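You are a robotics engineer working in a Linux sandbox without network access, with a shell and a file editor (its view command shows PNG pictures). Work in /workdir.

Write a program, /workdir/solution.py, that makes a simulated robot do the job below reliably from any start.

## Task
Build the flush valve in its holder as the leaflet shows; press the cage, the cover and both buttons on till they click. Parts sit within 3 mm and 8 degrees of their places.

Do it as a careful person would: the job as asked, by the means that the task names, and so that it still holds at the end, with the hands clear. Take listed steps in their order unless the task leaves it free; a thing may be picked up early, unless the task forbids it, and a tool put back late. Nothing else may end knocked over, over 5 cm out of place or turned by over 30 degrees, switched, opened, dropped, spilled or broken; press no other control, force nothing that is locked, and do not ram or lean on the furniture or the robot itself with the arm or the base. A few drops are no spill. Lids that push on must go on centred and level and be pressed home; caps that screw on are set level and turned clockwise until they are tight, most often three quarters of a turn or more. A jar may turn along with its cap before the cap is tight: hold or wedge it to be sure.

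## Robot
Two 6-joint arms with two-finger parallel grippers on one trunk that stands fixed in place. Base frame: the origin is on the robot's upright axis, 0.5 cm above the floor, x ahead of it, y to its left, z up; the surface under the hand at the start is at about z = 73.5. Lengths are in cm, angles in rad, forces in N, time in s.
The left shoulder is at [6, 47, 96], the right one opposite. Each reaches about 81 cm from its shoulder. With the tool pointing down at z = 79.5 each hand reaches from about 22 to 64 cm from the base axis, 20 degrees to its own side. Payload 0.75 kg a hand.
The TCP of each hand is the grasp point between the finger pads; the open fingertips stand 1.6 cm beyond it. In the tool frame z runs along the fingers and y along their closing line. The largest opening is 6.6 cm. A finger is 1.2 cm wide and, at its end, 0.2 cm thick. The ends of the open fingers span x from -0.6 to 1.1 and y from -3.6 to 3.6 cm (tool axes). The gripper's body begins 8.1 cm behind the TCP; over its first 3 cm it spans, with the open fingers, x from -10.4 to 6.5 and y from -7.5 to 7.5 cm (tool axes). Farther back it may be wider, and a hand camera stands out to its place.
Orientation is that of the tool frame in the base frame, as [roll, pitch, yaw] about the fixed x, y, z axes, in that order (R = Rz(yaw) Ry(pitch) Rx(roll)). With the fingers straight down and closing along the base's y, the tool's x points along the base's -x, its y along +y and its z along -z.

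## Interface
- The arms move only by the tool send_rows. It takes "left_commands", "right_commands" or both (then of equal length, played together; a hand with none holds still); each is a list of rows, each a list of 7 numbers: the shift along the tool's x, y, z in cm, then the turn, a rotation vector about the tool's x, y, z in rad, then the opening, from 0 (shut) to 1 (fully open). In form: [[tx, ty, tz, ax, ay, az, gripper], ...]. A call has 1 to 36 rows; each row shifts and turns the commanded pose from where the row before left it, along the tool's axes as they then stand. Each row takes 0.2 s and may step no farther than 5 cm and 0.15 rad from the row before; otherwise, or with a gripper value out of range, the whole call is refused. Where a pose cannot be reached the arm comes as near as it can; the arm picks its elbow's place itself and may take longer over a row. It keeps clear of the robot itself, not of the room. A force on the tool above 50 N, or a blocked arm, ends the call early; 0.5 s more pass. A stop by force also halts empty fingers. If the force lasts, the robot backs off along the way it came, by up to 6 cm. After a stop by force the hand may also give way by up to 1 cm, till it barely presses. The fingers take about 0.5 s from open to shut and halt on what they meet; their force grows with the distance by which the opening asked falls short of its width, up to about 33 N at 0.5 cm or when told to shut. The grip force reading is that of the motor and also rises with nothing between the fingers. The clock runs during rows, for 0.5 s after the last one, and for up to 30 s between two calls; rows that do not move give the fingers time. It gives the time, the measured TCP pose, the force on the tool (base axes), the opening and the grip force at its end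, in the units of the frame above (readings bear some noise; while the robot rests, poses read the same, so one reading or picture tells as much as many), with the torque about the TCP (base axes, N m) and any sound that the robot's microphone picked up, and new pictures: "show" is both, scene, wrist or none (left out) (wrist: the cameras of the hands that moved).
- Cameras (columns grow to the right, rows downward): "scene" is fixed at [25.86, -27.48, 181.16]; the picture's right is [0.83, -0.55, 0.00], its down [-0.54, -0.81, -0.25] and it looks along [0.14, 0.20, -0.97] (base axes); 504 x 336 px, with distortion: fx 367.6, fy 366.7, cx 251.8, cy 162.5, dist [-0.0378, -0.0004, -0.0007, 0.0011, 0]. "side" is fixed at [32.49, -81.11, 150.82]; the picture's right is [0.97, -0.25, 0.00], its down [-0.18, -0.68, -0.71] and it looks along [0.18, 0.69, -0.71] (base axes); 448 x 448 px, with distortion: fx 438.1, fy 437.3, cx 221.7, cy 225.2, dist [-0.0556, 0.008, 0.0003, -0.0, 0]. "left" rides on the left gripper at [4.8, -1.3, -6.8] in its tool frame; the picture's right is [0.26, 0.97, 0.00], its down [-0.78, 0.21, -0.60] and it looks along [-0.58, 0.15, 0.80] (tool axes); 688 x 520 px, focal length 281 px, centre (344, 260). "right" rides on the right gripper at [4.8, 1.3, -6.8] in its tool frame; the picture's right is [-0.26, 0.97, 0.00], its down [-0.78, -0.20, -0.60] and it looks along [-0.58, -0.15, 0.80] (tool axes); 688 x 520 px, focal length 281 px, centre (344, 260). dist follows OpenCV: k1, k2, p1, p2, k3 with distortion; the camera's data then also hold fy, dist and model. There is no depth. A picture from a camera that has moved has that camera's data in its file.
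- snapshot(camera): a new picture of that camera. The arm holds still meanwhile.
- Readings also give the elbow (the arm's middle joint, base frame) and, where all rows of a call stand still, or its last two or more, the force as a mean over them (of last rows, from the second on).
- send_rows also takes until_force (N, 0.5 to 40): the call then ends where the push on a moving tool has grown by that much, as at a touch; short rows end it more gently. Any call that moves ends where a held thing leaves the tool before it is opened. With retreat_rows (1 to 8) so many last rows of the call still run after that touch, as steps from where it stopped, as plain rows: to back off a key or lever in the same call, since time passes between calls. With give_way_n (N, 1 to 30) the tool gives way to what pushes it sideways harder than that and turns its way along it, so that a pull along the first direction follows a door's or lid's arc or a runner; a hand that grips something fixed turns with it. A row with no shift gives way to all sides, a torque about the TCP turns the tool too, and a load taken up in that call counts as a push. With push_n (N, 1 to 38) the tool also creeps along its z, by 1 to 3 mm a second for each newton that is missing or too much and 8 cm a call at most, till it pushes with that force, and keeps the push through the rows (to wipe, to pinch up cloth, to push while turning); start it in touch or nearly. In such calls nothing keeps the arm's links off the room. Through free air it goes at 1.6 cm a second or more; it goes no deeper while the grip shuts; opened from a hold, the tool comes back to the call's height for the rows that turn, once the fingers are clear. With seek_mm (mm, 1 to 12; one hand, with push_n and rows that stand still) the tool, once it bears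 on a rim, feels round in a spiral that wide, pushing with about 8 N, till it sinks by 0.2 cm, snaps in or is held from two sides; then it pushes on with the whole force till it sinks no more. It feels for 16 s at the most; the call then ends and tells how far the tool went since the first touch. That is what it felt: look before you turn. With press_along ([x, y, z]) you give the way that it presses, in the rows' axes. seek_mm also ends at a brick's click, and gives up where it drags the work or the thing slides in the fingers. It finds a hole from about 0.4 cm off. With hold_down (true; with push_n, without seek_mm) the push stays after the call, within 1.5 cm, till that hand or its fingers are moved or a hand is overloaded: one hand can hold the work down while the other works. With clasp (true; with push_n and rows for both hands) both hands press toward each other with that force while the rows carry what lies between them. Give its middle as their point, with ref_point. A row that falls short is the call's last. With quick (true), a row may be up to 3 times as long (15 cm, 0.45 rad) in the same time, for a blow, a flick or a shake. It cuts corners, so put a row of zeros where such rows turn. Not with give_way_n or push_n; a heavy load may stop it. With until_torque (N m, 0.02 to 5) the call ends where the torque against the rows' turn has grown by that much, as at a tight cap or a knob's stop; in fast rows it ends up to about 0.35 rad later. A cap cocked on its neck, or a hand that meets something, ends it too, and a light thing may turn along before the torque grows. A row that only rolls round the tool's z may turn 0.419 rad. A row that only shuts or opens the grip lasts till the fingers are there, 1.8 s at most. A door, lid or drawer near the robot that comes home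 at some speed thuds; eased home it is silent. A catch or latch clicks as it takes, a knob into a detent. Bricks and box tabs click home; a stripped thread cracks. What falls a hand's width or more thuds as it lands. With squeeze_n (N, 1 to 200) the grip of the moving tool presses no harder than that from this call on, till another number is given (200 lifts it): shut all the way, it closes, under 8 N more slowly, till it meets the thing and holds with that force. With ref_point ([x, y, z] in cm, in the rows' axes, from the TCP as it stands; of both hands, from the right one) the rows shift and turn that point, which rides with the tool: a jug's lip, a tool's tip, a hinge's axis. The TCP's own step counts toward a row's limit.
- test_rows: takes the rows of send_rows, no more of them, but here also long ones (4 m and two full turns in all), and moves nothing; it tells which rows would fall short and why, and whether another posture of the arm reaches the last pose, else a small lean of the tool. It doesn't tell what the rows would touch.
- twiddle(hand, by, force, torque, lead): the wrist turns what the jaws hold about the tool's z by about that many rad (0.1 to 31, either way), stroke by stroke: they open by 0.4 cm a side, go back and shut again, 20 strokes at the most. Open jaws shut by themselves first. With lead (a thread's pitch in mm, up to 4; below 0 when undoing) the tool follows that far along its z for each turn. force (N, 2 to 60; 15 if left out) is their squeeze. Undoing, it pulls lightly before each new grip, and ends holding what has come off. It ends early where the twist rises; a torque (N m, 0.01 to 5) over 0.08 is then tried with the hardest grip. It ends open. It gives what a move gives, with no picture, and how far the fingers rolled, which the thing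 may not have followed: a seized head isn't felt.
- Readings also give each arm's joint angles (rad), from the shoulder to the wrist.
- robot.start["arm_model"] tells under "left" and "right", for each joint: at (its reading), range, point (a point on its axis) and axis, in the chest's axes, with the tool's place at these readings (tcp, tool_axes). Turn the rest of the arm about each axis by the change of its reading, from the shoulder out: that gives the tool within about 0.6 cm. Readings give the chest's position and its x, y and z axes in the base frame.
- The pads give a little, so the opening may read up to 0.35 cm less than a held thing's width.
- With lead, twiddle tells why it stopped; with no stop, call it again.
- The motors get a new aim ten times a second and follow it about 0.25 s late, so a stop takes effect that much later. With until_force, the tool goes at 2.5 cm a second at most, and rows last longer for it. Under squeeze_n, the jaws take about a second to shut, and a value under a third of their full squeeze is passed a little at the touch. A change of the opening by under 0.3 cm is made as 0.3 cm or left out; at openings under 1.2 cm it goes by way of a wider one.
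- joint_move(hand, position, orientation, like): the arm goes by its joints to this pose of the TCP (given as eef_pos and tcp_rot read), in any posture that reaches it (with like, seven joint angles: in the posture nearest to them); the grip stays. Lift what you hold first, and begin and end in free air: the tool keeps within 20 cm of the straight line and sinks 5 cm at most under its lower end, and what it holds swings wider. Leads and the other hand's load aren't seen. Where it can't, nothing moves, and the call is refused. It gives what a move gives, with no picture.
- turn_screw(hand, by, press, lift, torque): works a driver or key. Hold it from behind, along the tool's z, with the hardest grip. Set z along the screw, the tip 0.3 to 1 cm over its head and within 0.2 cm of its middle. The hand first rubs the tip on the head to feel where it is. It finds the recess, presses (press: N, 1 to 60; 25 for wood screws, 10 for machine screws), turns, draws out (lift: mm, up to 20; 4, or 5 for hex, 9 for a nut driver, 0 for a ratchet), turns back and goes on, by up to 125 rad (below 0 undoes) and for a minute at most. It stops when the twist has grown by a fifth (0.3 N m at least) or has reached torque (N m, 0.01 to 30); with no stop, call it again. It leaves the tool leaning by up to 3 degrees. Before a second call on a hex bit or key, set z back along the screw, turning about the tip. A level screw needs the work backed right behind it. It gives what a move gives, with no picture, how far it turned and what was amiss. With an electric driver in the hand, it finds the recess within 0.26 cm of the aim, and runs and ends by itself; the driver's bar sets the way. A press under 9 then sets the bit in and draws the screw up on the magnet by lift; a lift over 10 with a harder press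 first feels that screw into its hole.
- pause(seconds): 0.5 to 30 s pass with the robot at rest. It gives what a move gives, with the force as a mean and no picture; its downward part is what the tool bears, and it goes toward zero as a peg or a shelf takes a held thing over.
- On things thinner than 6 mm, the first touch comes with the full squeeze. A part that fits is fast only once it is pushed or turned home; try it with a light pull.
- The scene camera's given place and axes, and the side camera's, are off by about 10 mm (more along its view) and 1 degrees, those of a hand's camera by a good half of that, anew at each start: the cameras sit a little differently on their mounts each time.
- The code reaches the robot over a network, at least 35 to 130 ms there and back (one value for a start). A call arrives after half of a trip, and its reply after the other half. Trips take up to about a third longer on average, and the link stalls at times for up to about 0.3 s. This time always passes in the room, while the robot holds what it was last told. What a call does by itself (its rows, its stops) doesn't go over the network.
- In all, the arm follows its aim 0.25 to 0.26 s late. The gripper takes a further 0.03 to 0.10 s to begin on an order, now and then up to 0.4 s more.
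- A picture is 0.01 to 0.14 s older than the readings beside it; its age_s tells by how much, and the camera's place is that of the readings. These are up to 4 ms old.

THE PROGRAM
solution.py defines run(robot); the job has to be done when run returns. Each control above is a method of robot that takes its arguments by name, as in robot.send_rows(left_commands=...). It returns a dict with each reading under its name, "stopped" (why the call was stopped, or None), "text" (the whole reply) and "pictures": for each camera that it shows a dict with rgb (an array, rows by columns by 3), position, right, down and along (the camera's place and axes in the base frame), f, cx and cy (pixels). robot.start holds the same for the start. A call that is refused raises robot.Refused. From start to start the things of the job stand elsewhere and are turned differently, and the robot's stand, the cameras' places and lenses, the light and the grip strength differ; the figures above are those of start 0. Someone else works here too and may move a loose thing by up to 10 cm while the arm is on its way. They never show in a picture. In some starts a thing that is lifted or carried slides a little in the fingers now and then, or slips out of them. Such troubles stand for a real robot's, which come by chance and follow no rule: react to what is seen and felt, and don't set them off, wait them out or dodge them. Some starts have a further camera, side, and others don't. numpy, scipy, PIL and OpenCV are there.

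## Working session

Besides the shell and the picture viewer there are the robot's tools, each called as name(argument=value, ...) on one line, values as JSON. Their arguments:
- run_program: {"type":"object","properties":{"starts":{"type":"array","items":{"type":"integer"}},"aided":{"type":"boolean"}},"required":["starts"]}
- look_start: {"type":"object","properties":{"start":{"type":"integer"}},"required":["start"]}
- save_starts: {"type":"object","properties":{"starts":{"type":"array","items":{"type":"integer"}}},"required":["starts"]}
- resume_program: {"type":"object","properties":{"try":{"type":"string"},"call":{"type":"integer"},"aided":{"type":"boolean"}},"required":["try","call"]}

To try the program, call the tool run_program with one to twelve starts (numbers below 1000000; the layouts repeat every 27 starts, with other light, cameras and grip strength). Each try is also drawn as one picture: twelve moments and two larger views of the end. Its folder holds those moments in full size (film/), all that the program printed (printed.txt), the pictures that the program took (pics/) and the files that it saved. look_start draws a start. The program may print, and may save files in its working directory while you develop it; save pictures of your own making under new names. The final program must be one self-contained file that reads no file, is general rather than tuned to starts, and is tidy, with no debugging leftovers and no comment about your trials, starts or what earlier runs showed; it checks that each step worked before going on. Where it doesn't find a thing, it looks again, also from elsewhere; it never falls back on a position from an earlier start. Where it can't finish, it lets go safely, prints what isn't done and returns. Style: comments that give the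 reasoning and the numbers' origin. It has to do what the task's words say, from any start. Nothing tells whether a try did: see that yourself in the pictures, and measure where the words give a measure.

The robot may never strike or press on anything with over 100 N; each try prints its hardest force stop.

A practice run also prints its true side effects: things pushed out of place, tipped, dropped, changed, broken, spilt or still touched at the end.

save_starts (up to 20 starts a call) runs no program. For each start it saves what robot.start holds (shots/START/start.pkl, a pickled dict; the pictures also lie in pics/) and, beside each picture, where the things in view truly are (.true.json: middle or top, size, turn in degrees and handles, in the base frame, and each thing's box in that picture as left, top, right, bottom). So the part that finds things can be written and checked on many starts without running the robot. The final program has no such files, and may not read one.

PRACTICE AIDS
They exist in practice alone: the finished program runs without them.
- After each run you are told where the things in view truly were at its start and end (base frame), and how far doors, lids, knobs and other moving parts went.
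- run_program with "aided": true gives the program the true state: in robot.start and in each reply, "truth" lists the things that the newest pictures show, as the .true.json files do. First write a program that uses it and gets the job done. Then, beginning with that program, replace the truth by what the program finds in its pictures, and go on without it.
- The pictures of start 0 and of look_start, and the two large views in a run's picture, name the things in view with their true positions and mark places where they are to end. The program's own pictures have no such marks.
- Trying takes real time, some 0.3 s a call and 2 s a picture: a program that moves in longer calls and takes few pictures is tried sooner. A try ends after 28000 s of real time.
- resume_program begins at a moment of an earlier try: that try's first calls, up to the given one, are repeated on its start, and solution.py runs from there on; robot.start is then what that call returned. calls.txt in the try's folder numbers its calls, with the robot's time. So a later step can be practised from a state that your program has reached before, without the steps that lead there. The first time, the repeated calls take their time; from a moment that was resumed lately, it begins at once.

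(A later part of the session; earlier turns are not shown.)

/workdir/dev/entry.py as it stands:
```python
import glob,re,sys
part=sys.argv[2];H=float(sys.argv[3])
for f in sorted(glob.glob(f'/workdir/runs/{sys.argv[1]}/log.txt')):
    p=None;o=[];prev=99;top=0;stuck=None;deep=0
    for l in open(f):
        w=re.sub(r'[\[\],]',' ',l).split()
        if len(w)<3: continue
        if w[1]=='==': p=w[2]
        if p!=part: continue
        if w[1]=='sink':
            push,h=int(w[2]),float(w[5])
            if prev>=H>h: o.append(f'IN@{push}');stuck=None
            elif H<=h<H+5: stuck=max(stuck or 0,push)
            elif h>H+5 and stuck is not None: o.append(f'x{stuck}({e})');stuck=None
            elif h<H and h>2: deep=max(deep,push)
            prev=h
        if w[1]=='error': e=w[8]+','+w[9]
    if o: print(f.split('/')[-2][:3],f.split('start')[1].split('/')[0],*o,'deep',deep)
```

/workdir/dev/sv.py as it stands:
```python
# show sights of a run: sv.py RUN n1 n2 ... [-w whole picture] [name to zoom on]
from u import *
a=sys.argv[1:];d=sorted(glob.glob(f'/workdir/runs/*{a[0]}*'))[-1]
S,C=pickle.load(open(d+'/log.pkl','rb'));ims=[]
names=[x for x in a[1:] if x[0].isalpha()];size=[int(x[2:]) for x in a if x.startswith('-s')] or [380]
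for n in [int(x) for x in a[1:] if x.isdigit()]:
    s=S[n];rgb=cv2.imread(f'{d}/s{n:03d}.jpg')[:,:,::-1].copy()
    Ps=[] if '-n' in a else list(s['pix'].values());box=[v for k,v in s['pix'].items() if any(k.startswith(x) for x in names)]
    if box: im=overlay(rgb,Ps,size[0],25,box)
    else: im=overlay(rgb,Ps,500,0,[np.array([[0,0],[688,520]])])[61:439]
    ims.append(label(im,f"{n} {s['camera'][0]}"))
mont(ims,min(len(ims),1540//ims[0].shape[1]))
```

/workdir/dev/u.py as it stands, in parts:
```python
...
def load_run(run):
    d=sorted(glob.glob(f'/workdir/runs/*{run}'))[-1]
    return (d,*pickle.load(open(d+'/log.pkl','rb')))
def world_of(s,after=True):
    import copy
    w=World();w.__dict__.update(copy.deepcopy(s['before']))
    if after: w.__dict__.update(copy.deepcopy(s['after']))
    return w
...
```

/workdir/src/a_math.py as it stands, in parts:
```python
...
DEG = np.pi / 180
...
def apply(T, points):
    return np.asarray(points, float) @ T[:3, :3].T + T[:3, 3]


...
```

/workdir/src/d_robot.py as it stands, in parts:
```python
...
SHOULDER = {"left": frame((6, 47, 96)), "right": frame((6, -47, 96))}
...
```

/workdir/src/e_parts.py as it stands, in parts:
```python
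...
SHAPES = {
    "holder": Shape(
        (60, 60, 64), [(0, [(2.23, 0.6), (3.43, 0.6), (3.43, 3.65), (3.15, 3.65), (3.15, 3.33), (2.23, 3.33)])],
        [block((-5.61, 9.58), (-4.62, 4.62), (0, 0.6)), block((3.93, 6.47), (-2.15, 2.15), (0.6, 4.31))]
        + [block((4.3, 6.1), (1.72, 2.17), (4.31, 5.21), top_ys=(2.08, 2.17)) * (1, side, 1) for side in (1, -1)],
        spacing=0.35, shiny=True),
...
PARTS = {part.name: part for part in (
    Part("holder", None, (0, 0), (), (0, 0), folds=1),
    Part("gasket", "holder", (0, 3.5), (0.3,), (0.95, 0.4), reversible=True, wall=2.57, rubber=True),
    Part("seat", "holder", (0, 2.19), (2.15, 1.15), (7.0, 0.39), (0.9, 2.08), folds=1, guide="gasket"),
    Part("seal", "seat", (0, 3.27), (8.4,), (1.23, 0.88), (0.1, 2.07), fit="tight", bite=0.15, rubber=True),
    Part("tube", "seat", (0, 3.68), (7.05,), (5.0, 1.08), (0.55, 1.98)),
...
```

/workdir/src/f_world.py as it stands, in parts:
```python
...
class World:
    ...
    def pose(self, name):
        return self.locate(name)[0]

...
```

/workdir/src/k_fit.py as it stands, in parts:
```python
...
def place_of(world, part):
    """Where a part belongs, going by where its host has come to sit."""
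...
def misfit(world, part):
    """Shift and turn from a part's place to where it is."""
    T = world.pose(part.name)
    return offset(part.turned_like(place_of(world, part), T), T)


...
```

run_program(starts=[116,118,119,120,121,135,136,137,138,139,140,141], aided=true)

```text
start 116: the program ran to its end; ended at 1113 s after 788 calls; force stops 0; side effects: none; picture: runs/023_start116/film.png
truly, at the start (base frame, cm): tank gasket middle [30.6, -2.2, 75.1], turned 46.0 degrees; valve seat middle [42.3, 3.5, 80.2], turned -93.0 degrees; valve seal middle [43.5, 29.1, 75.2], turned 126.0 degrees; lift tube middle [50.1, 26.2, 78.1], turned 167.0 degrees; green float middle [56.9, 20.2, 75.6], turned 12.0 degrees; blue float middle [70.4, 34.0, 76.0], turned 29.0 degrees; overflow pipe middle [46.6, -27.9, 80.4], turned -117.0 degrees; overflow funnel middle [63.8, -5.2, 76.0], turned 139.0 degrees; valve cage middle [58.2, -16.0, 77.1], turned 125.0 degrees; top cover middle [63.5, -38.7, 75.7], turned -73.0 degrees; big button middle [43.4, -15.0, 75.3], turned 46.0 degrees; small button middle [39.2, -8.0, 75.3], turned -40.0 degrees
truly, at the end (base frame, cm): tank gasket middle [49.8, 1.5, 78.3], turned -19.0 degrees; valve seat middle [49.9, -0.3, 82.2], turned -88.0 degrees; valve seal middle [49.8, 1.5, 80.4], turned 123.0 degrees; lift tube middle [49.8, 1.5, 83.7], turned 91.0 degrees; green float middle [49.7, 1.6, 82.3], turned -27.0 degrees; blue float middle [49.7, 1.5, 84.5], turned -2.0 degrees; overflow pipe middle [50.1, -3.3, 84.9], turned -9.0 degrees; overflow funnel middle [50.1, -3.3, 90.8], turned 171.0 degrees; valve cage middle [49.8, 1.5, 83.5], turned -132.0 degrees; top cover middle [49.9, -0.4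, 88.3], turned -86.0 degrees; big button middle [49.7, 2.4, 89.3], turned -86.0 degrees; small button middle [49.9, 0.3, 89.3], turned -88.0 degrees
small button: no grip reaches it
small button: no grip reaches it
small button: the fingers missed it
small button: the fingers missed it
small button: no grip reaches it
small button: no grip reaches it
The valve is built.
788 sim 1112.50 real 2042.52 pictures 279

start 118: the program ran to its end; ended at 785 s after 599 calls; force stops 0; side effects: none; picture: runs/023_start118/film.png
truly, at the start (base frame, cm): tank gasket middle [53.1, 17.9, 74.8], turned -178.0 degrees; valve seat middle [34.2, 15.4, 80.3], turned -152.0 degrees; valve seal middle [63.0, 36.0, 74.9], turned -24.0 degrees; lift tube middle [49.6, 28.6, 78.1], turned 56.0 degrees; green float middle [36.1, 5.4, 75.3], turned 43.0 degrees; blue float middle [40.4, 26.9, 75.7], turned 168.0 degrees; overflow pipe middle [45.0, -24.7, 80.5], turned -119.0 degrees; overflow funnel middle [58.9, 0.7, 75.7], turned -168.0 degrees; valve cage middle [62.6, -12.7, 76.9], turned 158.0 degrees; top cover middle [53.3, -27.4, 75.4], turned -90.0 degrees; big button middle [47.8, -12.9, 75.0], turned -34.0 degrees; small button middle [53.9, -13.7, 75.0], turned -74.0 degrees
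truly, at the end (base frame, cm): tank gasket middle [47.8, 1.8, 78.3], turned 116.0 degrees; valve seat middle [47.9, -0.2, 82.5], turned -87.0 degrees; valve seal middle [47.8, 1.9, 80.3], turned -27.0 degrees; lift tube middle [47.9, 1.8, 84.1], turned -17.0 degrees; green float middle [47.9, 1.8, 82.6], turned -8.0 degrees; blue float middle [47.9, 1.9, 85.0], turned 99.0 degrees; overflow pipe middle [48.1, -3.4, 85.5], turned -114.0 degrees; overflow funnel middle [48.1, -3.4, 92.0], turned 175.0 degrees; valve cage middle [47.8, 1.8, 84.0], turned -132.0 degrees; top cover middle [47.9, -0.3, 89.2], turned -87.0 degrees; big button middle [47.8, 2.8, 90.3], turned -88.0 degrees; small button middle [47.9, 0.5, 90.3], turned 92.0 degrees
The valve is built.
599 sim 785.10 real 1547.67 pictures 231

start 119: the program ran to its end; ended at 848 s after 627 calls; force stops 0; side effects: none; picture: runs/023_start119/film.png
truly, at the start (base frame, cm): tank gasket middle [35.0, 3.4, 73.6], turned 116.0 degrees; valve seat middle [57.1, 27.5, 78.9], turned 19.0 degrees; valve seal middle [66.8, 10.7, 73.7], turned 119.0 degrees; lift tube middle [45.7, 29.1, 76.7], turned 147.0 degrees; green float middle [59.7, 41.5, 74.1], turned 62.0 degrees; blue float middle [43.8, 39.3, 74.5], turned 100.0 degrees; overflow pipe middle [57.7, -12.4, 79.1], turned -102.0 degrees; overflow funnel middle [53.6, -6.2, 74.5], turned 2.0 degrees; valve cage middle [44.4, -10.2, 75.7], turned 74.0 degrees; top cover middle [48.4, -20.4, 74.3], turned -6.0 degrees; big button middle [58.9, -17.5, 73.8], turned 74.0 degrees; small button middle [67.9, -34.8, 73.8], turned 62.0 degrees
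truly, at the end (base frame, cm): tank gasket middle [49.0, 10.2, 76.9], turned 108.0 degrees; valve seat middle [49.1, 8.3, 81.0], turned -87.0 degrees; valve seal middle [49.0, 10.2, 79.0], turned 85.0 degrees; lift tube middle [49.0, 10.2, 82.4], turned 61.0 degrees; green float middle [49.1, 10.2, 81.0], turned -21.0 degrees; blue float middle [49.1, 10.2, 83.3], turned -77.0 degrees; overflow pipe middle [49.3, 5.2, 83.8], turned -7.0 degrees; overflow funnel middle [49.3, 5.2, 89.9], turned -11.0 degrees; valve cage middle [49.0, 10.2, 82.3], turned -132.0 degrees; top cover middle [49.1, 8.2, 87.2], turned -86.0 degrees; big button middle [49.0, 11.1, 88.4], turned 95.0 degrees; small button middle [49.1, 9.0, 88.4], turned -87.0 degrees
The valve is built.
627 sim 847.50 real 1646.59 pictures 228

start 120: the program ran to its end; ended at 1232 s after 962 calls; force stops 0; side effects: none; picture: runs/023_start120/film.png
truly, at the start (base frame, cm): tank gasket middle [34.8, 34.9, 73.7], turned -27.0 degrees; valve seat middle [44.6, 16.0, 78.8], turned 11.0 degrees; valve seal middle [64.7, 8.8, 73.8], turned -128.0 degrees; lift tube middle [51.5, 39.7, 76.7], turned -165.0 degrees; green float middle [43.6, -0.4, 74.2], turned 5.0 degrees; blue float middle [48.5, 24.6, 74.6], turned 101.0 degrees; overflow pipe middle [62.2, -13.9, 78.9], turned -104.0 degrees; overflow funnel middle [37.7, -15.0, 74.6], turned -109.0 degrees; valve cage middle [34.1, 6.4, 75.7], turned 59.0 degrees; top cover middle [51.2, -20.5, 74.3], turned -46.0 degrees; big button middle [54.3, -31.7, 73.9], turned -11.0 degrees; small button middle [60.2, -31.1, 73.9], turned 73.0 degrees
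truly, at the end (base frame, cm): tank gasket middle [50.9, 8.3, 76.9], turned 49.0 degrees; valve seat middle [51.0, 6.3, 80.8], turned -86.0 degrees; valve seal middle [50.9, 8.2, 78.9], turned -166.0 degrees; lift tube middle [50.9, 8.2, 82.2], turned 113.0 degrees; green float middle [50.9, 8.2, 80.8], turned -28.0 degrees; blue float middle [50.9, 8.2, 83.0], turned 27.0 degrees; overflow pipe middle [51.2, 3.4, 83.5], turned -5.0 degrees; overflow funnel middle [51.2, 3.4, 89.3], turned -146.0 degrees; valve cage middle [50.9, 8.2, 82.1], turned 50.0 degrees; top cover middle [51.1, 6.2, 86.8], turned -85.0 degrees; big button middle [50.8, 9.0, 87.9], turned 96.0 degrees; small button middle [51.0, 7.0, 87.9], turned 94.0 degrees
pipe: it doesn't go in
pipe: it doesn't go in
The valve is built.
962 sim 1232.50 real 2907.55 pictures 340

start 121: the program ran to its end; ended at 810 s after 610 calls; force stops 0; side effects: none; picture: runs/023_start121/film.png
truly, at the start (base frame, cm): tank gasket middle [54.4, 18.9, 73.8], turned 29.0 degrees; valve seat middle [39.9, 37.8, 79.0], turned 147.0 degrees; valve seal middle [35.5, 22.0, 73.9], turned -23.0 degrees; lift tube middle [60.3, 6.4, 76.9], turned -16.0 degrees; green float middle [64.6, 32.9, 74.3], turned 117.0 degrees; blue float middle [63.9, 19.7, 74.7], turned -8.0 degrees; overflow pipe middle [41.9, -17.0, 79.2], turned -124.0 degrees; overflow funnel middle [47.8, -28.3, 74.7], turned -160.0 degrees; valve cage middle [55.9, -3.2, 75.8], turned -25.0 degrees; top cover middle [32.0, 6.0, 74.5], turned -63.0 degrees; big button middle [59.6, -17.3, 74.0], turned 98.0 degrees; small button middle [29.3, -4.6, 74.0], turned -154.0 degrees
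truly, at the end (base frame, cm): tank gasket middle [48.0, 5.4, 77.1], turned 21.0 degrees; valve seat middle [48.0, 3.5, 81.1], turned -91.0 degrees; valve seal middle [48.0, 5.4, 79.2], turned -3.0 degrees; lift tube middle [48.0, 5.3, 82.5], turned -41.0 degrees; green float middle [48.0, 5.4, 81.1], turned 67.0 degrees; blue float middle [48.0, 5.3, 83.4], turned -26.0 degrees; overflow pipe middle [47.9, 0.4, 83.9], turned -133.0 degrees; overflow funnel middle [47.9, 0.4, 89.9], turned -154.0 degrees; valve cage middle [48.0, 5.4, 82.4], turned -135.0 degrees; top cover middle [48.0, 3.4, 87.3], turned -91.0 degrees; big button middle [48.0, 6.3, 88.4], turned 89.0 degrees; small button middle [48.0, 4.1, 88.4], turned -91.0 degrees
seal: it has turned too far in the fingers
The valve is built.
610 sim 809.80 real 1581.57 pictures 236

start 135: the program ran to its end; ended at 891 s after 674 calls; force stops 0; side effects: none; picture: runs/023_start135/film.png
truly, at the start (base frame, cm): tank gasket middle [37.9, 27.3, 74.0], turned -77.0 degrees; valve seat middle [33.5, -11.0, 79.5], turned -29.0 degrees; valve seal middle [21.2, 15.6, 74.1], turned -152.0 degrees; lift tube middle [48.9, 18.6, 77.3], turned -138.0 degrees; green float middle [43.7, 4.5, 74.5], turned -172.0 degrees; blue float middle [61.9, 26.2, 74.9], turned -7.0 degrees; overflow pipe middle [66.4, -23.4, 79.7], turned -99.0 degrees; overflow funnel middle [39.2, -47.0, 74.9], turned 74.0 degrees; valve cage middle [49.4, -49.3, 76.1], turned -69.0 degrees; top cover middle [45.5, -27.5, 74.7], turned -150.0 degrees; big button middle [46.3, -39.6, 74.2], turned -172.0 degrees; small button middle [40.7, -20.0, 74.2], turned 1.0 degrees
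truly, at the end (base frame, cm): tank gasket middle [49.3, -7.7, 77.5], turned -14.0 degrees; valve seat middle [49.4, -9.7, 81.7], turned -86.0 degrees; valve seal middle [49.3, -7.7, 79.6], turned -35.0 degrees; lift tube middle [49.3, -7.7, 83.2], turned 100.0 degrees; green float middle [49.3, -7.7, 81.7], turned -79.0 degrees; blue float middle [49.3, -7.7, 84.2], turned 1.0 degrees; overflow pipe middle [49.7, -13.0, 84.7], turned -24.0 degrees; overflow funnel middle [49.6, -13.0, 91.0], turned 41.0 degrees; valve cage middle [49.3, -7.7, 83.1], turned -40.0 degrees; top cover middle [49.5, -9.8, 88.3], turned -86.0 degrees; big button middle [49.2, -6.7, 89.4], turned 95.0 degrees; small button middle [49.4, -9.0, 89.4], turned 94.0 degrees
cover: it isn't between the fingers
The valve is built.
674 sim 890.90 real 1946.17 pictures 242

start 136: the program ran to its end; ended at 803 s after 584 calls; force stops 0; side effects: none; picture: runs/023_start136/film.png
truly, at the start (base frame, cm): tank gasket middle [31.3, 3.4, 74.2], turned 46.0 degrees; valve seat middle [43.9, 18.5, 79.5], turned -127.0 degrees; valve seal middle [35.4, 40.4, 74.3], turned -32.0 degrees; lift tube middle [54.9, 20.1, 77.3], turned -83.0 degrees; green float middle [32.7, -7.8, 74.7], turned 17.0 degrees; blue float middle [47.7, 31.8, 75.1], turned -3.0 degrees; overflow pipe middle [44.4, -26.9, 79.7], turned -77.0 degrees; overflow funnel middle [48.5, -19.3, 75.1], turned 148.0 degrees; valve cage middle [56.7, -0.9, 76.3], turned 2.0 degrees; top cover middle [62.3, -13.5, 74.9], turned -71.0 degrees; big button middle [52.6, -40.2, 74.4], turned -23.0 degrees; small button middle [56.3, -28.0, 74.4], turned -168.0 degrees
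truly, at the end (base frame, cm): tank gasket middle [47.8, -0.3, 77.5], turned 2.0 degrees; valve seat middle [47.8, -2.2, 81.6], turned -89.0 degrees; valve seal middle [47.8, -0.3, 79.5], turned 158.0 degrees; lift tube middle [47.8, -0.3, 83.1], turned 148.0 degrees; green float middle [47.8, -0.3, 81.7], turned 0.0 degrees; blue float middle [47.8, -0.3, 84.0], turned -116.0 degrees; overflow pipe middle [47.9, -5.4, 84.4], turned -67.0 degrees; overflow funnel middle [47.9, -5.4, 90.6], turned 106.0 degrees; valve cage middle [47.8, -0.3, 83.0], turned 135.0 degrees; top cover middle [47.8, -2.4, 87.9], turned -89.0 degrees; big button middle [47.8, 0.6, 89.0], turned 92.0 degrees; small button middle [47.8, -1.6, 89.0], turned -90.0 degrees
The valve is built.
584 sim 802.80 real 1708.55 pictures 216

start 137: the program ran to its end; ended at 775 s after 575 calls; force stops 0; side effects: none; picture: runs/023_start137/film.png
truly, at the start (base frame, cm): tank gasket middle [31.3, -4.9, 74.1], turned 113.0 degrees; valve seat middle [34.1, 13.8, 79.3], turned -169.0 degrees; valve seal middle [57.3, -4.7, 74.2], turned -164.0 degrees; lift tube middle [44.3, 4.8, 77.2], turned 63.0 degrees; green float middle [39.0, -10.7, 74.6], turned 158.0 degrees; blue float middle [55.4, 5.5, 75.0], turned -127.0 degrees; overflow pipe middle [48.6, -30.4, 79.5], turned -84.0 degrees; overflow funnel middle [55.1, -27.7, 75.0], turned 38.0 degrees; valve cage middle [58.0, -39.7, 76.1], turned 155.0 degrees; top cover middle [52.8, -17.7, 74.8], turned 104.0 degrees; big button middle [65.2, -48.2, 74.3], turned 107.0 degrees; small button middle [34.4, -35.0, 74.3], turned 62.0 degrees
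truly, at the end (base frame, cm): tank gasket middle [49.1, -4.4, 77.4], turned -162.0 degrees; valve seat middle [49.0, -6.4, 81.4], turned -95.0 degrees; valve seal middle [49.1, -4.4, 79.4], turned -156.0 degrees; lift tube middle [49.1, -4.5, 82.9], turned -59.0 degrees; green float middle [49.1, -4.5, 81.4], turned -134.0 degrees; blue float middle [49.1, -4.5, 83.8], turned -124.0 degrees; overflow pipe middle [48.7, -9.4, 84.2], turned 24.0 degrees; overflow funnel middle [48.7, -9.3, 90.3], turned 54.0 degrees; valve cage middle [49.2, -4.5, 82.8], turned -49.0 degrees; top cover middle [49.0, -6.5, 87.7], turned -95.0 degrees; big button middle [49.2, -3.6, 88.8], turned -94.0 degrees; small button middle [49.0, -5.7, 88.8], turned 84.0 degrees
The valve is built.
575 sim 774.70 real 1591.79 pictures 214

start 138: the program ran to its end; ended at 957 s after 674 calls; force stops 0; side effects: none; picture: runs/023_start138/film.png
truly, at the start (base frame, cm): tank gasket middle [58.5, 19.2, 74.5], turned -105.0 degrees; valve seat middle [35.0, 3.9, 79.7], turned 108.0 degrees; valve seal middle [55.6, -9.9, 74.6], turned -169.0 degrees; lift tube middle [50.6, 32.3, 77.6], turned 90.0 degrees; green float middle [56.8, 45.1, 75.0], turned -175.0 degrees; blue float middle [47.8, 46.5, 75.4], turned 110.0 degrees; overflow pipe middle [45.7, -10.8, 79.9], turned -65.0 degrees; overflow funnel middle [34.5, -22.3, 75.4], turned -174.0 degrees; valve cage middle [62.7, 3.3, 76.5], turned -167.0 degrees; top cover middle [60.7, -34.8, 75.1], turned 111.0 degrees; big button middle [40.6, -7.5, 74.7], turned -137.0 degrees; small button middle [64.3, -5.0, 74.7], turned -6.0 degrees
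truly, at the end (base frame, cm): tank gasket middle [53.7, 7.4, 77.8], turned -163.0 degrees; valve seat middle [53.5, 5.5, 81.8], turned -96.0 degrees; valve seal middle [53.6, 7.4, 79.9], turned 143.0 degrees; lift tube middle [53.6, 7.4, 83.3], turned 0.0 degrees; green float middle [53.7, 7.4, 81.8], turned 49.0 degrees; blue float middle [53.6, 7.3, 84.1], turned 10.0 degrees; overflow pipe middle [53.1, 2.4, 84.6], turned -100.0 degrees; overflow funnel middle [53.1, 2.4, 90.6], turned 126.0 degrees; valve cage middle [53.7, 7.4, 83.1], turned -141.0 degrees; top cover middle [53.4, 5.4, 88.0], turned -97.0 degrees; big button middle [53.8, 8.3, 89.1], turned -98.0 degrees; small button middle [53.5, 6.1, 89.1], turned -98.0 degrees
The valve is built.
674 sim 956.80 real 1966.58 pictures 233

start 139: the program ran to its end; ended at 735 s after 480 calls; force stops 0; side effects: none; picture: runs/023_start139/film.png
truly, at the start (base frame, cm): tank gasket middle [27.1, 19.8, 75.4], turned -39.0 degrees; valve seat middle [39.3, 16.4, 80.8], turned 123.0 degrees; valve seal middle [51.6, 43.1, 75.5], turned -26.0 degrees; lift tube middle [63.7, 21.6, 78.6], turned 36.0 degrees; green float middle [56.5, 22.4, 75.9], turned 2.0 degrees; blue float middle [33.6, 1.1, 76.3], turned 25.0 degrees; overflow pipe middle [47.9, -25.2, 81.0], turned -63.0 degrees; overflow funnel middle [54.0, -49.7, 76.3], turned 11.0 degrees; valve cage middle [55.6, -18.0, 77.5], turned -80.0 degrees; top cover middle [35.2, -9.2, 76.1], turned 25.0 degrees; big button middle [45.7, -13.3, 75.6], turned -136.0 degrees; small button middle [35.8, -19.5, 75.6], turned 151.0 degrees
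truly, at the end (base frame, cm): tank gasket middle [47.3, -0.9, 78.8], turned 16.0 degrees; valve seat middle [47.3, -2.9, 82.9], turned -89.0 degrees; valve seal middle [47.3, -1.0, 80.8], turned 1.0 degrees; lift tube middle [47.3, -1.0, 84.4], turned 16.0 degrees; green float middle [47.3, -1.0, 83.0], turned 28.0 degrees; blue float middle [47.3, -0.9, 85.3], turned -14.0 degrees; overflow pipe middle [47.9, -25.2, 81.0], turned -63.0 degrees; overflow funnel middle [54.0, -49.7, 76.3], turned 11.0 degrees; valve cage middle [47.3, -1.0, 84.4], turned 143.0 degrees; top cover middle [35.2, -9.2, 76.1], turned 25.0 degrees; big button middle [45.7, -13.3, 75.6], turned -136.0 degrees; small button middle [35.8, -19.5, 75.6], turned 151.0 degrees
seal: the fingers missed it
seal: the fingers missed it
cage: it has left the fingers
cage: it is nowhere to be seen
Not fitted: cage, pipe, cover, funnel, big button, small button
480 sim 734.70 real 1256.71 pictures 179

start 140: the program ran to its end; ended at 826 s after 610 calls; force stops 0; side effects: none; picture: runs/023_start140/film.png
truly, at the start (base frame, cm): tank gasket middle [56.8, 21.6, 74.7], turned 14.0 degrees; valve seat middle [32.3, 39.0, 80.1], turned 69.0 degrees; valve seal middle [55.7, 52.3, 74.8], turned 98.0 degrees; lift tube middle [50.4, 30.4, 77.9], turned 2.0 degrees; green float middle [57.5, 6.6, 75.2], turned -32.0 degrees; blue float middle [39.9, 24.8, 75.6], turned -47.0 degrees; overflow pipe middle [66.3, -11.6, 80.2], turned -102.0 degrees; overflow funnel middle [49.7, -32.9, 75.6], turned -31.0 degrees; valve cage middle [48.9, -14.2, 76.8], turned 20.0 degrees; top cover middle [25.1, -0.9, 75.4], turned -21.0 degrees; big button middle [45.8, -3.5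, 74.9], turned -134.0 degrees; small button middle [63.7, -3.6, 74.9], turned 124.0 degrees; valve leaflet middle [76.9, 21.4, 86.8], turned -92.0 degrees
truly, at the end (base frame, cm): tank gasket middle [47.2, 9.4, 78.1], turned -39.0 degrees; valve seat middle [47.5, 7.4, 82.2], turned -83.0 degrees; valve seal middle [47.2, 9.3, 80.2], turned 31.0 degrees; lift tube middle [47.3, 9.4, 83.7], turned -72.0 degrees; green float middle [47.3, 9.4, 82.2], turned -34.0 degrees; blue float middle [47.3, 9.5, 84.6], turned -72.0 degrees; overflow pipe middle [47.9, 4.3, 85.1], turned -60.0 degrees; overflow funnel middle [47.9, 4.4, 91.3], turned 93.0 degrees; valve cage middle [47.3, 9.3, 83.6], turned -129.0 degrees; top cover middle [47.5, 7.3, 88.6], turned -83.0 degrees; big button middle [47.2, 10.3, 89.8], turned 97.0 degrees; small button middle [47.4, 8.1, 89.8], turned -82.0 degrees
The valve is built.
610 sim 826.00 real 1764.96 pictures 218

start 141: the program ran to its end; ended at 821 s after 643 calls; force stops 0; side effects: none; picture: runs/023_start141/film.png
truly, at the start (base frame, cm): tank gasket middle [52.1, 10.6, 74.3], turned -83.0 degrees; valve seat middle [42.9, 29.8, 79.5], turned -5.0 degrees; valve seal middle [59.5, 33.1, 74.4], turned 74.0 degrees; lift tube middle [41.7, 1.2, 77.4], turned 75.0 degrees; green float middle [58.2, -21.7, 74.8], turned -49.0 degrees; blue float middle [66.6, 30.4, 75.2], turned 135.0 degrees; overflow pipe middle [47.4, -34.6, 79.7], turned -87.0 degrees; overflow funnel middle [32.8, -22.4, 75.2], turned 50.0 degrees; valve cage middle [64.0, -33.1, 76.3], turned 144.0 degrees; top cover middle [27.1, -31.5, 75.0], turned 96.0 degrees; big button middle [45.4, -44.2, 74.5], turned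 -164.0 degrees; small button middle [38.9, -16.4, 74.5], turned -166.0 degrees
truly, at the end (base frame, cm): tank gasket middle [49.9, -4.3, 77.6], turned -48.0 degrees; valve seat middle [49.7, -6.2, 81.6], turned -94.0 degrees; valve seal middle [49.8, -4.4, 79.6], turned -49.0 degrees; lift tube middle [49.9, -4.4, 83.0], turned 103.0 degrees; green float middle [49.9, -4.4, 81.6], turned 70.0 degrees; blue float middle [49.9, -4.4, 83.9], turned 71.0 degrees; overflow pipe middle [49.4, -9.3, 84.4], turned -64.0 degrees; overflow funnel middle [49.4, -9.3, 90.4], turned -34.0 degrees; valve cage middle [49.8, -4.3, 82.9], turned -49.0 degrees; top cover middle [49.7, -6.3, 87.8], turned -94.0 degrees; big button middle [49.9, -3.4, 88.9], turned -93.0 degrees; small button middle [49.8, -5.6, 88.9], turned -94.0 degrees
The valve is built.
643 sim 821.00 real 1592.45 pictures 236
```

```bash
cd /workdir && grep -n "== \|SETBACK" runs/023_start139/log.txt | cut -c1-100; W=150 dev/lg 023_start139 385 440 'settle' | cut -c1-170 | head -80
```

```text
40:16 == gasket
69:49 == seat
109:98 == seal
191:186 SETBACK seal the fingers missed it
199:201 SETBACK seal the fingers missed it
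219:225 == tube
256:266 == green float
289:308 == blue float
319:345 == cage
382:412 SETBACK cage it has left the fingers
385 sink 0 [-0.9 0. 1.8 0. -0.2 0.3] [0.6, 1.1, 3.3] 5.00
386 sink 1 [-0.3 0.3 1.7 0.2 -0. 0.1] [1.8, 1.4, 4.2] 5.00
388 #147 r 4 cage:0.71/0.5
389 #148 l 10 cage:0.53/2.0
389 error [-0. 0.2 1.7 0.2 -0.1 -0.1] [-0.9 -0.2 1.3 -0.1 0.4 -0.3]
390 sink 0 [-0.6 0.5 1.8 0. -0.1 0.2] [-2.0, -4.2, 3.4] 5.00
391 sink 4 [0.1 0.4 1.2 0.5 0.1 0. ] [0.9, -0.6, 7.9] 5.00
392 sink 8 [-0.2 1. 0.8 -0.2 0.2 -0.4] [-2.9, -5.5, 11.1] 5.00
393 sink 12 [-0.3 0.4 -2.1 -0.1 0.3 0. ] [0.4, 2.3, 13.8] 4.97
394 sink 11 [-0.1 0.4 -2.1 0.1 0.2 -0. ] [-0.7, -2.2, 13.3] 4.97
395 sink 14 [0.1 0.8 -2.1 0.2 0.2 -0.5] [0.1, -0.5, 16.2] 4.97
396 sink 18 [0. 0.4 -2.1 -0.1 0.4 -0.3] [1.2, 2.3, 16.4] 4.97
397 sink 20 [0.4 -0.2 -3.2 -0.3 0.2 -0.1] [0.7, 3.1, 20.4] 4.97
398 sink 20 [0.1 -0.2 -3.3 -0.3 0.4 -0.2] [-0.9, -1.5, 21.2] 4.95
399 sink 20 [0. 0.9 -3.8 0. 0.5 -0.4] [-1.5, -3.4, 21.3] 4.95
401 #149 r 4 cage:0.52/3.4
401 in hand change [-0.3 -0.1 2.8 -0.1 0. -3. ] 4.95
402 #150 l 10 cage:0.50/3.2
402 error [-0.3 0.9 -3.5 -0.1 0.1 -0.5] [-0.6 1.1 -0.6 0. 0.3 -3.7]
403 sink 0 [-0.3 0.4 -0.4 0.1 -0. -0.1] [3.1, 7.3, -3.4] 4.95
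404 sink 4 [-0.5 0.7 -0.6 0. 0.3 0.2] [1.4, 4.8, 0.9] 4.95
405 sink 7 [-0.1 0.5 -0.8 -0.1 0.4 -0.1] [-0.7, -2.7, 8.6] 4.95
406 sink 11 [-0.4 1.3 -0.8 0.2 0.2 -0.3] [-0.5, -0.4, 11.5] 4.95
407 sink 14 [-0.1 0.9 -0.8 0. 0.3 -0.3] [1.6, 4.5, 13.3] 4.95
408 sink 18 [0. 0.4 -0.9 -0.1 0.5 -0.1] [1.4, 1.3, 18.0] 4.95
409 sink 21 [0.2 0.1 -1.2 -0.3 0.5 -0.3] [-0.3, -0.8, 21.4] 4.97
410 sink 25 [0.4 -0.1 -1.4 -0.3 0.5 -0.3] [1.6, 3.1, 22.8] 4.95
411 sink 28 [ 6.7 -15.9 -43.6 -4.5 -1.9 -0.1] [2.2, 6.0, 9.0] 4.10
412 SETBACK cage it has left the fingers
417 #151 r 7 cage:0.27/2.1 blue float:0.33/1.3 green float:0.36/2.0 seal:0.32/2.0
420 #152 l 9 cage:0.29/1.0 blue float:0.35/1.4
422 #153 l 0
424 #154 r 1
426 #155 l 7 cage:0.35/0.7
429 #156 r 6 cage:0.27/0.3
431 #157 l 0
433 #158 r 3
435 #159 l 7 blue float:0.36/1.9
437 #160 r 6
439 #161 l 1
```

```bash
cd /workdir && W=170 dev/lg 023_start139 345 385 'settle'; grep '!!' runs/023_start139/log.txt; for r in 118 119 140; do grep '!!' runs/023_start$r/log.txt; done
```

```text
345 #135 r 10
345 placed [8.2 8.2] [0.2 0.1 0.1 -0.2 0.4 0. ]
345 == cage
345 plan cage right tilt 80 stops 0 costs 0.34 2.07
347 #136 r 1
351 #137 r 1
353 gap 5.03 expected 5.13 33.20
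355 #138 r 1 cage:0.54/0.5
356 travel room 0.34 2.02 0.34
358 #139 r 1 cage:0.61/2.2
358 in hand change [0.1 0.4 -0. -0.1 0. -2.7] 5.00
359 #140 l 12 cage:0.79/1.5
359 error [2.8 -1.5 91.1 -0.4 -0.4 -0. ] [2.4 -0.7 90.8 -0.3 -0.3 -2.9]
360 sink 0 [-0.6 -1.1 81.3 -0.3 -0.3 0.2] [1.5, 7.0, -2.6] 5.00
361 sink 0 [1.9 -0.8 75. -0.3 -0.8 0.1] [-1.7, -2.5, 1.8] 5.00
362 #141 r 1 cage:0.62/0.5
363 #142 l 12 cage:0.83/1.1
363 error [1.9 -0.8 75. -0.3 -0.8 0.1] [1.8 -0.6 74.8 -0.4 -0.8 -0.2]
368 sink 0 [-2. 1.1 64.9 0.2 0.3 0.2] [-1.1, -1.9, 0.8] 5.00
369 sink 0 [1.3 -0.7 58.4 -0.2 -0.2 -0.1] [-0.2, 1.2, 0.9] 5.00
371 #143 r 3 cage:0.62/0.1
372 #144 l 12 cage:0.82/1.1
372 error [2.4 -1.3 56.1 -0.3 -0.2 -0.1] [2.2 -1.2 56.3 -0.3 -0.2 -0.1]
373 sink 0 [-3.2 1.5 51.9 0.3 0.3 0.2] [-0.4, -3.1, 0.9] 5.00
374 sink 2 [1.5 -0.2 40.7 -0.2 -0.3 0. ] [0.2, 0.7, 1.7] 5.00
375 sink 0 [-1.3 0.7 37.6 0.1 0.2 0.1] [-2.3, -5.7, 1.1] 5.00
376 sink 3 [2. -0.7 27.5 -0.4 -0.2 -0.1] [1.2, 0.3, 1.0] 5.00
377 sink 0 [-0.7 0.7 22.3 0.3 0.2 0. ] [-2.8, -5.9, 2.2] 5.00
378 sink 1 [-3. 0.6 14.5 -0.2 0.6 0. ] [-3.2, -3.2, 0.3] 5.00
379 #145 r 3 cage:0.68/0.4
380 #146 l 11 cage:0.68/1.6
380 error [-3. 0.6 14.5 -0.2 0.6 0. ] [-2.7 0.8 14.5 -0.2 0.4 0.3]
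384 sink 0 [-0.6 0.1 3.8 -0. -0.1 0. ] [-1.9, -5.6, 1.4] 5.00
385 sink 0 [-0.9 0. 1.8 0. -0.2 0.3] [0.6, 1.1, 3.3] 5.00
314 !! {'heard': 'snap'}
401 !! {'heard': 'snap'}
487 !! {'heard': 'snap'}
546 !! {'heard': 'snap'}
370 !! {'heard': 'snap'}
468 !! {'heard': 'snap'}
555 !! {'heard': 'snap'}
613 !! {'heard': 'snap'}
319 !! {'heard': 'snap'}
429 !! {'heard': 'snap'}
529 !! {'heard': 'snap'}
596 !! {'heard': 'snap'}
```

```bash
cd /workdir && python3 dev/sv.py 023_start139 147 148 149 150 151 152 cage -n -s400
```

```text
(no output)
```

View /tmp/a.png

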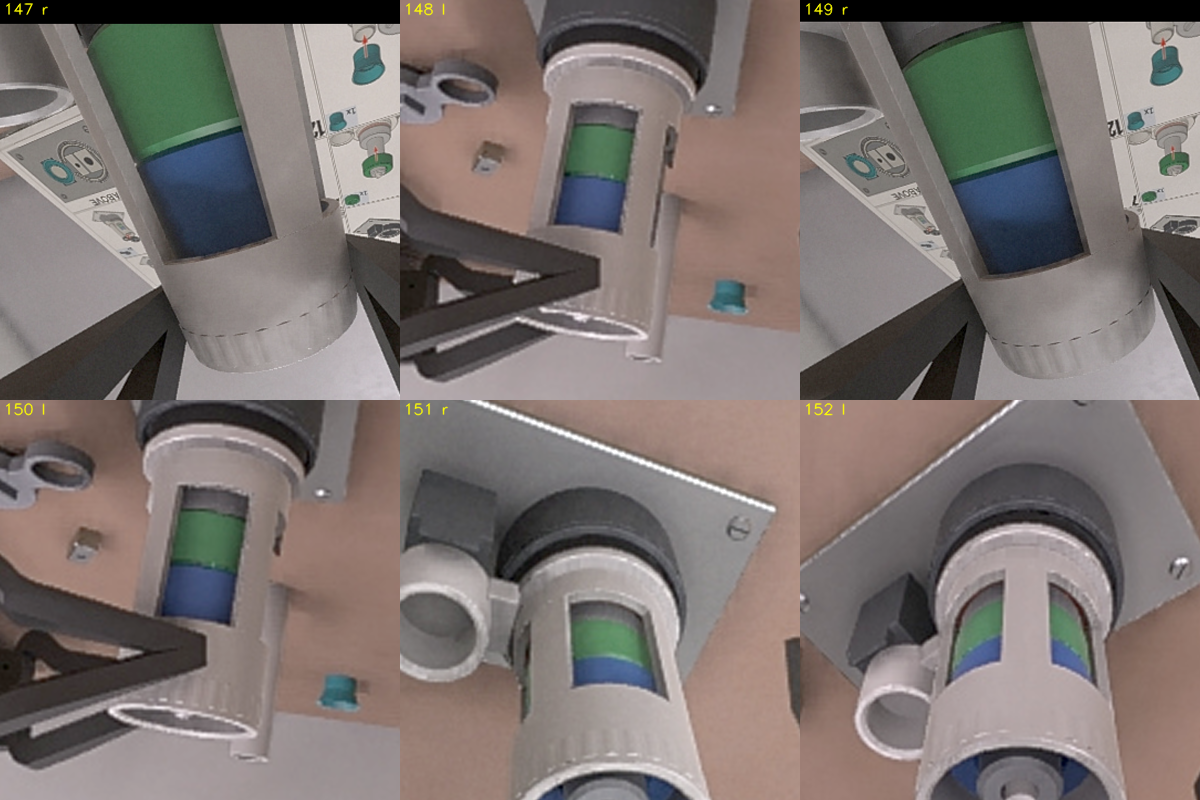

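```bash
cd /workdir && cat > dev/clicks.py <<'E'
import glob,re,sys,numpy as np,collections
for f in sorted(glob.glob(f'/workdir/runs/{sys.argv[1]}/log.txt')):
    p=None;o=[];last=0;top=collections.defaultdict(int);slid=collections.defaultdict(float);want=False
    for l in open(f):
        w=re.sub(r'[\[\],]',' ',l).split()
        if len(w)<3: continue
        if w[1]=='==': p=w[2]
        if w[1]=='sink':
            last=int(w[2]);top[p]=max(top[p],last)
            if want: o.append(f'{p}@{last}');want=False
        if w[1]=='!!' and 'snap' in l: want=True
        if w[1]=='error' and last>10: slid[p]+=float(w[10])-float(w[4]);last=0
    print(f.split('/')[-2],*o,'| top',*[top[k] for k in ('cage','pipe','cover','big','small')],'| slid',*[round(slid[k],1) for k in ('cage','pipe','cover','big','small')])
E
python3 dev/clicks.py '02[0-3]*'
```

```text
020_start81 pipe@0 cover@17 big@17 small@13 | top 20 3 17 17 36 | slid 0.2 0.0 0.1 -0.3 -1.5
020_start82 cage@7 cover@22 big@14 small@15 | top 7 28 22 14 15 | slid 0.0 1.8 0.8 0.0 0.4
020_start83 cage@20 cover@20 big@13 small@14 | top 20 26 20 13 14 | slid 0.2 -0.2 -0.1 -0.2 0.1
020_start84 | top 0 0 0 0 0 | slid 0.0 0.0 0.0 0.0 0.0
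020_start86 | top 0 0 0 0 0 | slid 0.0 0.0 0.0 0.0 0.0
020_start87 cage@20 cover@3 big@26 small@22 | top 20 16 3 28 22 | slid -0.3 0.2 0.0 -0.2 -0.0
020_start88 | top 0 0 0 0 0 | slid 0.0 0.0 0.0 0.0 0.0
020_start89 cage@24 cover@20 big@10 small@19 | top 24 6 20 10 19 | slid -0.0 0.0 0.1 0.0 -0.2
020_start90 cage@4 cover@4 big@7 small@10 | top 6 19 4 7 10 | slid 0.0 0.3 0.0 0.0 0.0
020_start91 cage@6 cover@4 | top 6 22 4 34 0 | slid 0.0 0.6 0.0 -0.7 0.0
020_start92 cage@7 cover@4 big@20 small@20 | top 7 20 4 20 20 | slid 0.0 0.2 0.0 -0.5 -0.3
020_start94 | top 0 0 0 0 0 | slid 0.0 0.0 0.0 0.0 0.0
021_start108 | top 0 0 0 0 0 | slid 0.0 0.0 0.0 0.0 0.0
021_start109 cage@8 cover@20 big@0 | top 8 8 20 36 0 | slid 0.0 0.0 -0.1 12.2 0.0
021_start110 cage@1 cover@4 big@14 small@15 | top 1 16 4 14 15 | slid 0.0 16.6 0.0 0.5 0.6
021_start111 cage@27 cover@4 big@11 small@11 | top 27 9 4 11 11 | slid 0.5 0.0 0.0 -0.1 0.1
021_start112 cage@27 | top 27 1 0 0 0 | slid 0.1 0.0 0.0 0.0 0.0
021_start113 cage@23 cover@27 big@4 small@5 | top 23 12 27 4 5 | slid 0.9 0.0 0.6 0.0 0.0
022_start108 cage@16 cover@4 big@18 small@22 | top 16 30 4 18 22 | slid 0.0 -1.7 0.0 0.4 -0.1
022_start114 cage@20 cover@4 small@0 | top 20 16 4 36 20 | slid -0.2 0.2 0.0 0.2 0.2
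022_start115 cage@23 cover@28 big@11 small@8 | top 23 28 28 11 8 | slid 0.5 0.9 1.0 0.1 0.0
022_start116 | top 0 0 0 0 0 | slid 0.0 0.0 0.0 0.0 0.0
022_start117 cage@12 cover@20 big@10 small@23 | top 12 10 20 28 23 | slid -0.4 0.0 0.0 1.5 -0.4
022_start84 cage@15 cover@4 big@15 small@19 | top 15 24 4 15 19 | slid 0.3 -0.0 0.0 0.1 0.0
022_start86 cage@23 cover@26 big@20 small@19 | top 23 13 26 20 19 | slid 0.4 0.0 1.4 0.2 0.2
022_start88 cage@4 cover@19 big@20 small@20 | top 4 12 19 20 20 | slid 0.0 -0.5 0.2 -0.4 0.1
022_start91 cage@4 cover@0 big@15 small@17 | top 4 23 4 15 17 | slid 0.0 -0.2 0.0 -0.3 -0.2
022_start94 cage@20 cover@8 big@11 small@12 | top 20 10 8 11 12 | slid -0.3 0.0 0.0 0.5 -0.2
023_start116 cage@16 cover@20 big@20 small@25 | top 16 12 20 20 25 | slid -0.3 0.0 -0.2 -0.6 -2.9
023_start118 cage@25 cover@4 big@15 small@18 | top 25 12 4 15 18 | slid -0.5 -0.2 0.0 -0.5 -0.4
023_start119 cage@4 cover@8 big@4 small@11 | top 4 8 8 4 11 | slid 0.0 0.0 0.0 0.0 -1.0
023_start120 cage@8 cover@20 big@19 small@26 | top 8 21 20 19 26 | slid 0.0 -2.7 -0.3 0.0 -1.2
023_start121 cage@16 cover@4 small@0 small@4 | top 16 16 4 0 4 | slid 2.1 0.5 0.0 0.0 0.0
023_start135 cage@20 cover@24 big@12 small@20 | top 20 24 24 12 20 | slid 0.7 -0.9 0.1 -0.3 0.4
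023_start136 cage@15 cover@9 big@19 small@20 | top 15 13 9 20 20 | slid -0.3 -0.5 0.0 -0.3 0.1
023_start137 cage@12 cover@2 big@20 small@27 | top 12 24 2 20 27 | slid 0.0 -0.6 0.0 -0.4 -0.8
023_start138 cage@0 cover@28 big@20 small@16 | top 1 13 28 20 16 | slid 0.0 -0.3 -0.4 -0.1 -0.5
023_start139 | top 28 0 0 0 0 | slid 2.9 0.0 0.0 0.0 0.0
023_start140 cage@25 cover@27 big@28 small@19 | top 25 8 27 28 20 | slid 1.0 0.0 0.6 0.4 0.7
023_start141 cage@23 cover@4 big@8 small@8 | top 23 28 4 8 8 | slid -0.2 -0.4 0.0 0.0 0.0
```

```bash
cd /workdir && grep -n "== pipe\|SETBACK\|plan pipe\|== cover" runs/023_start120/log.txt | cut -c1-100; python3 dev/entry.py '023*' pipe 17; W=150 dev/lg 023_start120 330 420 'settle|#' | cut -c1-130 | head -70
```

```text
308:299 == pipe
309:299 plan pipe right tilt 50 stops 0 costs 0.00 0.58
433:432 SETBACK pipe it doesn't go in
438:440 plan pipe right tilt 50 stops 0 costs 0.00 0.56
558:568 SETBACK pipe it doesn't go in
563:576 plan pipe right tilt 50 stops 0 costs 0.00 0.57
689:715 == cover
023 116 x4(-1.1,-1.) IN@4 deep 12
023 118 IN@10 deep 12
023 119 IN@4 deep 8
023 120 x4(2.,-1.2) x4(3.6,-1.1) x4(-1.4,0.5) x4(2.4,0.) x18(0.4,-0.7) x4(2.8,0.5) x20(1.6,0.6) x21(-4.4,-3.3) x14(0.4,1.8) x4(2.7,-1.5) x4(3.4,-1.) x4(1.2,-1.7) x4(1.8,-1.8) x19(0.9,-1.8) x4(3.1,-1.5) x21(-4.6,-3.8) x14(4.7,-1.3) x4(2.,-0.3) x4(1.8,-1.5) x4(1.8,-0.4) x4(-2.,-1.) x4(3.8,-1.4) x4(3.9,-1.1) IN@0 deep 9
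023 121 IN@10 deep 16
023 135 IN@10 deep 24
023 136 x4(0.8,1.4) IN@10 deep 13
023 137 x4(2.3,1.) IN@6 deep 24
023 138 IN@2 deep 10
023 140 IN@2 deep 8
023 141 x4(5.9,2.2) IN@0 deep 28
331 error [0.5 2.1 28.1 0.1 -0.1 0. ] [0.4 1.9 28.4 0.2 0.1 -0. ]
334 sink 0 [2.1 -0.8 19.3 -0. -0.9 -0. ] [0.1, -0.9, 5.0] 2.27
335 sink 4 [1.8 -0.9 19.2 -0.1 -0.4 -0. ] [-4.9, -3.5, 5.6] 2.27
338 error [2.2 -1. 19.5 -0.2 -0.3 -0. ] [3.6 -1.1 18.4 -0.3 -1.2 -0. ]
340 sink 0 [-1.4 0.1 26.4 -0.1 0.2 0. ] [0.9, 1.5, 1.5] 2.27
342 error [-1.4 0.1 26.4 -0.1 0.2 0. ] [-1.8 0.1 26.6 -0.1 0.4 0. ]
344 sink 0 [0.6 0.1 18.7 0. -0.4 0. ] [-2.2, -3.0, 5.0] 2.27
345 sink 2 [3.3 -1.7 19.1 -0.7 -0.6 -0. ] [-3.7, -3.4, 5.6] 2.27
346 sink 4 [0.5 0.4 18.8 -0.2 0. 0. ] [3.2, 2.9, 3.7] 2.27
349 error [-0.3 0.7 18.8 -0.3 0.3 0. ] [-1.4 0.5 18.5 -0.2 0.9 0. ]
351 sink 0 [-0.2 2. 25.6 0.2 0.2 -0. ] [1.7, 1.1, 2.4] 2.27
353 error [-0.2 2. 25.6 0.2 0.2 -0. ] [-0.3 2. 25.4 0.3 0.2 -0. ]
358 sink 0 [3.4 0.7 19.8 0.1 -0.9 0. ] [-4.6, -3.4, 3.5] 2.27
359 sink 4 [2.4 0.6 19.7 0.1 -0.4 0. ] [-1.3, -0.8, 5.6] 2.27
362 error [2.3 -0. 20.1 0.1 -0.2 0. ] [2.4 0. 19.3 0.1 -0.3 0. ]
364 sink 0 [0.4 2.6 27.6 0.1 -0.2 0. ] [-2.0, -2.7, 1.9] 2.27
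366 error [0.4 2.6 27.6 0.1 -0.2 0. ] [0.6 2.7 27.9 0.1 -0.5 0. ]
368 sink 0 [1.9 -1.2 18.9 -0.2 -0.6 -0. ] [-6.1, -5.1, 2.7] 2.27
369 sink 2 [2.1 -2. 18.8 -0.4 -0.7 -0. ] [-4.4, -3.0, 6.6] 2.27
370 sink 4 [1.1 -0.8 18.7 0.2 -0.2 0. ] [-2.4, -3.3, 7.1] 2.27
373 error [1.1 -1.1 18.9 0.1 -0.2 0. ] [0.5 -1.3 18.8 0.1 0.5 -0. ]
374 sink 6 [1. -1. 18.5 0.1 -0.3 0. ] [6.2, 3.8, 6.1] 2.27
375 sink 10 [-0.1 -0.8 18.5 -0.1 -0.2 -0. ] [1.8, 1.3, 12.7] 2.27
376 sink 14 [0.1 -1. 18.4 0. 0. -0. ] [-4.7, -5.1, 16.4] 2.27
377 sink 17 [0.5 -1.3 18.2 0.1 -0.3 0. ] [0.9, -2.4, 21.3] 2.27
378 sink 18 [0.4 -1.2 18.3 0.2 -0.3 0. ] [1.6, -1.6, 22.0] 2.27
381 error [0.3 -0.9 18.6 0.2 -0.1 0. ] [0.4 -0.7 18.7 0.4 -0.1 0. ]
383 sink 0 [0.9 3. 27.1 0.1 -0.1 0. ] [0.7, 0.8, 0.9] 2.27
385 error [0.9 3. 27.1 0.1 -0.1 0. ] [1.5 3. 27. 0.1 -0.6 0. ]
387 sink 0 [2.4 -0.3 19.4 -0.1 -0.7 -0. ] [0.7, 0.7, 4.1] 2.27
388 sink 3 [2.1 -0.2 19.1 0.4 -0.7 0. ] [0.8, 0.8, 9.2] 2.27
389 sink 4 [1.6 -0.1 19.2 0.1 -0.3 0. ] [-3.5, -3.3, 7.9] 2.27
392 error [1.5 0.5 19.3 0.2 -0.3 0. ] [2.8 0.5 18.7 0.2 -0.8 0. ]
394 sink 0 [0. 1.4 29.6 0.1 -0.1 0. ] [-0.4, 0.0, 1.4] 2.27
395 sink 1 [0.2 1.6 25.7 0.2 0.1 -0. ] [-7.1, -4.7, 1.5] 2.27
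397 error [0.2 1.6 25.7 0.2 0.1 -0. ] [-0.3 1.6 25.7 0.3 0.5 -0. ]
400 sink 0 [2.8 -0.8 19.2 -0. -0.8 -0. ] [0.4, 0.1, 4.4] 2.27
401 sink 3 [2.7 -0.7 19. 0.4 -0.7 0. ] [-0.9, -1.7, 8.9] 2.27
402 sink 4 [1.8 -0.3 19. 0.1 -0.4 0. ] [3.1, 3.3, 6.8] 2.27
405 error [1.4 0.4 19.2 0.3 -0.2 0. ] [0.1 0.4 18.9 0.3 0.4 -0. ]
406 sink 6 [1.6 0.8 19. 0.5 -0.6 0. ] [-0.4, -1.3, 9.4] 2.27
407 sink 10 [1.4 0.8 18.9 0.4 -0.5 0. ] [-0.6, -0.6, 13.6] 2.27
408 sink 14 [1.2 0.7 18.9 0.4 -0.2 0. ] [-0.1, -1.3, 18.1] 2.27
409 sink 18 [1.3 0.6 18.9 0. -0.3 0. ] [1.1, -0.7, 22.4] 2.27
410 sink 20 [1. 0.7 18.8 0.3 -0.2 0. ] [0.6, 0.2, 24.6] 2.27
413 error [0.9 0.6 19.1 0.5 -0.2 0. ] [1.6 0.6 18.9 0.6 -0.5 0. ]
415 sink 0 [0.2 0.3 28.8 -0. -0.3 -0. ] [5.0, 3.9, -0.8] 2.27
417 error [0.2 0.3 28.8 -0. -0.3 -0. ] [0.9 0.3 28.8 0. -0.9 0. ]
419 sink 0 [1.5 -0.9 19.2 -0.1 -0.4 -0. ] [-5.0, -5.7, 3.0] 2.27
420 sink 2 [3.7 -0.7 19.3 0.1 -1. 0. ] [-3.5, -4.2, 6.1] 2.27
```

```bash
cd /workdir && cat > /tmp/t.py <<'E'
from u import *
from k_fit import place_of,misfit
d,S,C=load_run('023_start120')
first=True
for s in S:
    if 320<s['call']<715 and s['camera']=='left':
        w=world_of(s)
        if w.parent['pipe'] not in SHOULDER: continue
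        e=misfit(w,PARTS['pipe'])
        if e[2]>2.2: continue
        t=s['truth']
        if first: print(t['overflow pipe'],t['valve seat']);first=False
        p=np.array(t['overflow pipe']['centre']);
        mid=apply(w.pose('pipe'),SHAPES['pipe'].middle*w.scale)-place_of(w,PARTS['pipe'])[:3,3]
        print(s['n'],s['call'],(e/np.repeat([.1,DEG],3)).round(1)[:5],'mid est',(mid*10).round(1),'true',((p-(51.2,3.4,83.5))*10).round(1), t['valve seat']['centre'],t['valve seat']['yaw'])
E
dev/py /tmp/t.py
```

```text
(no output)
```

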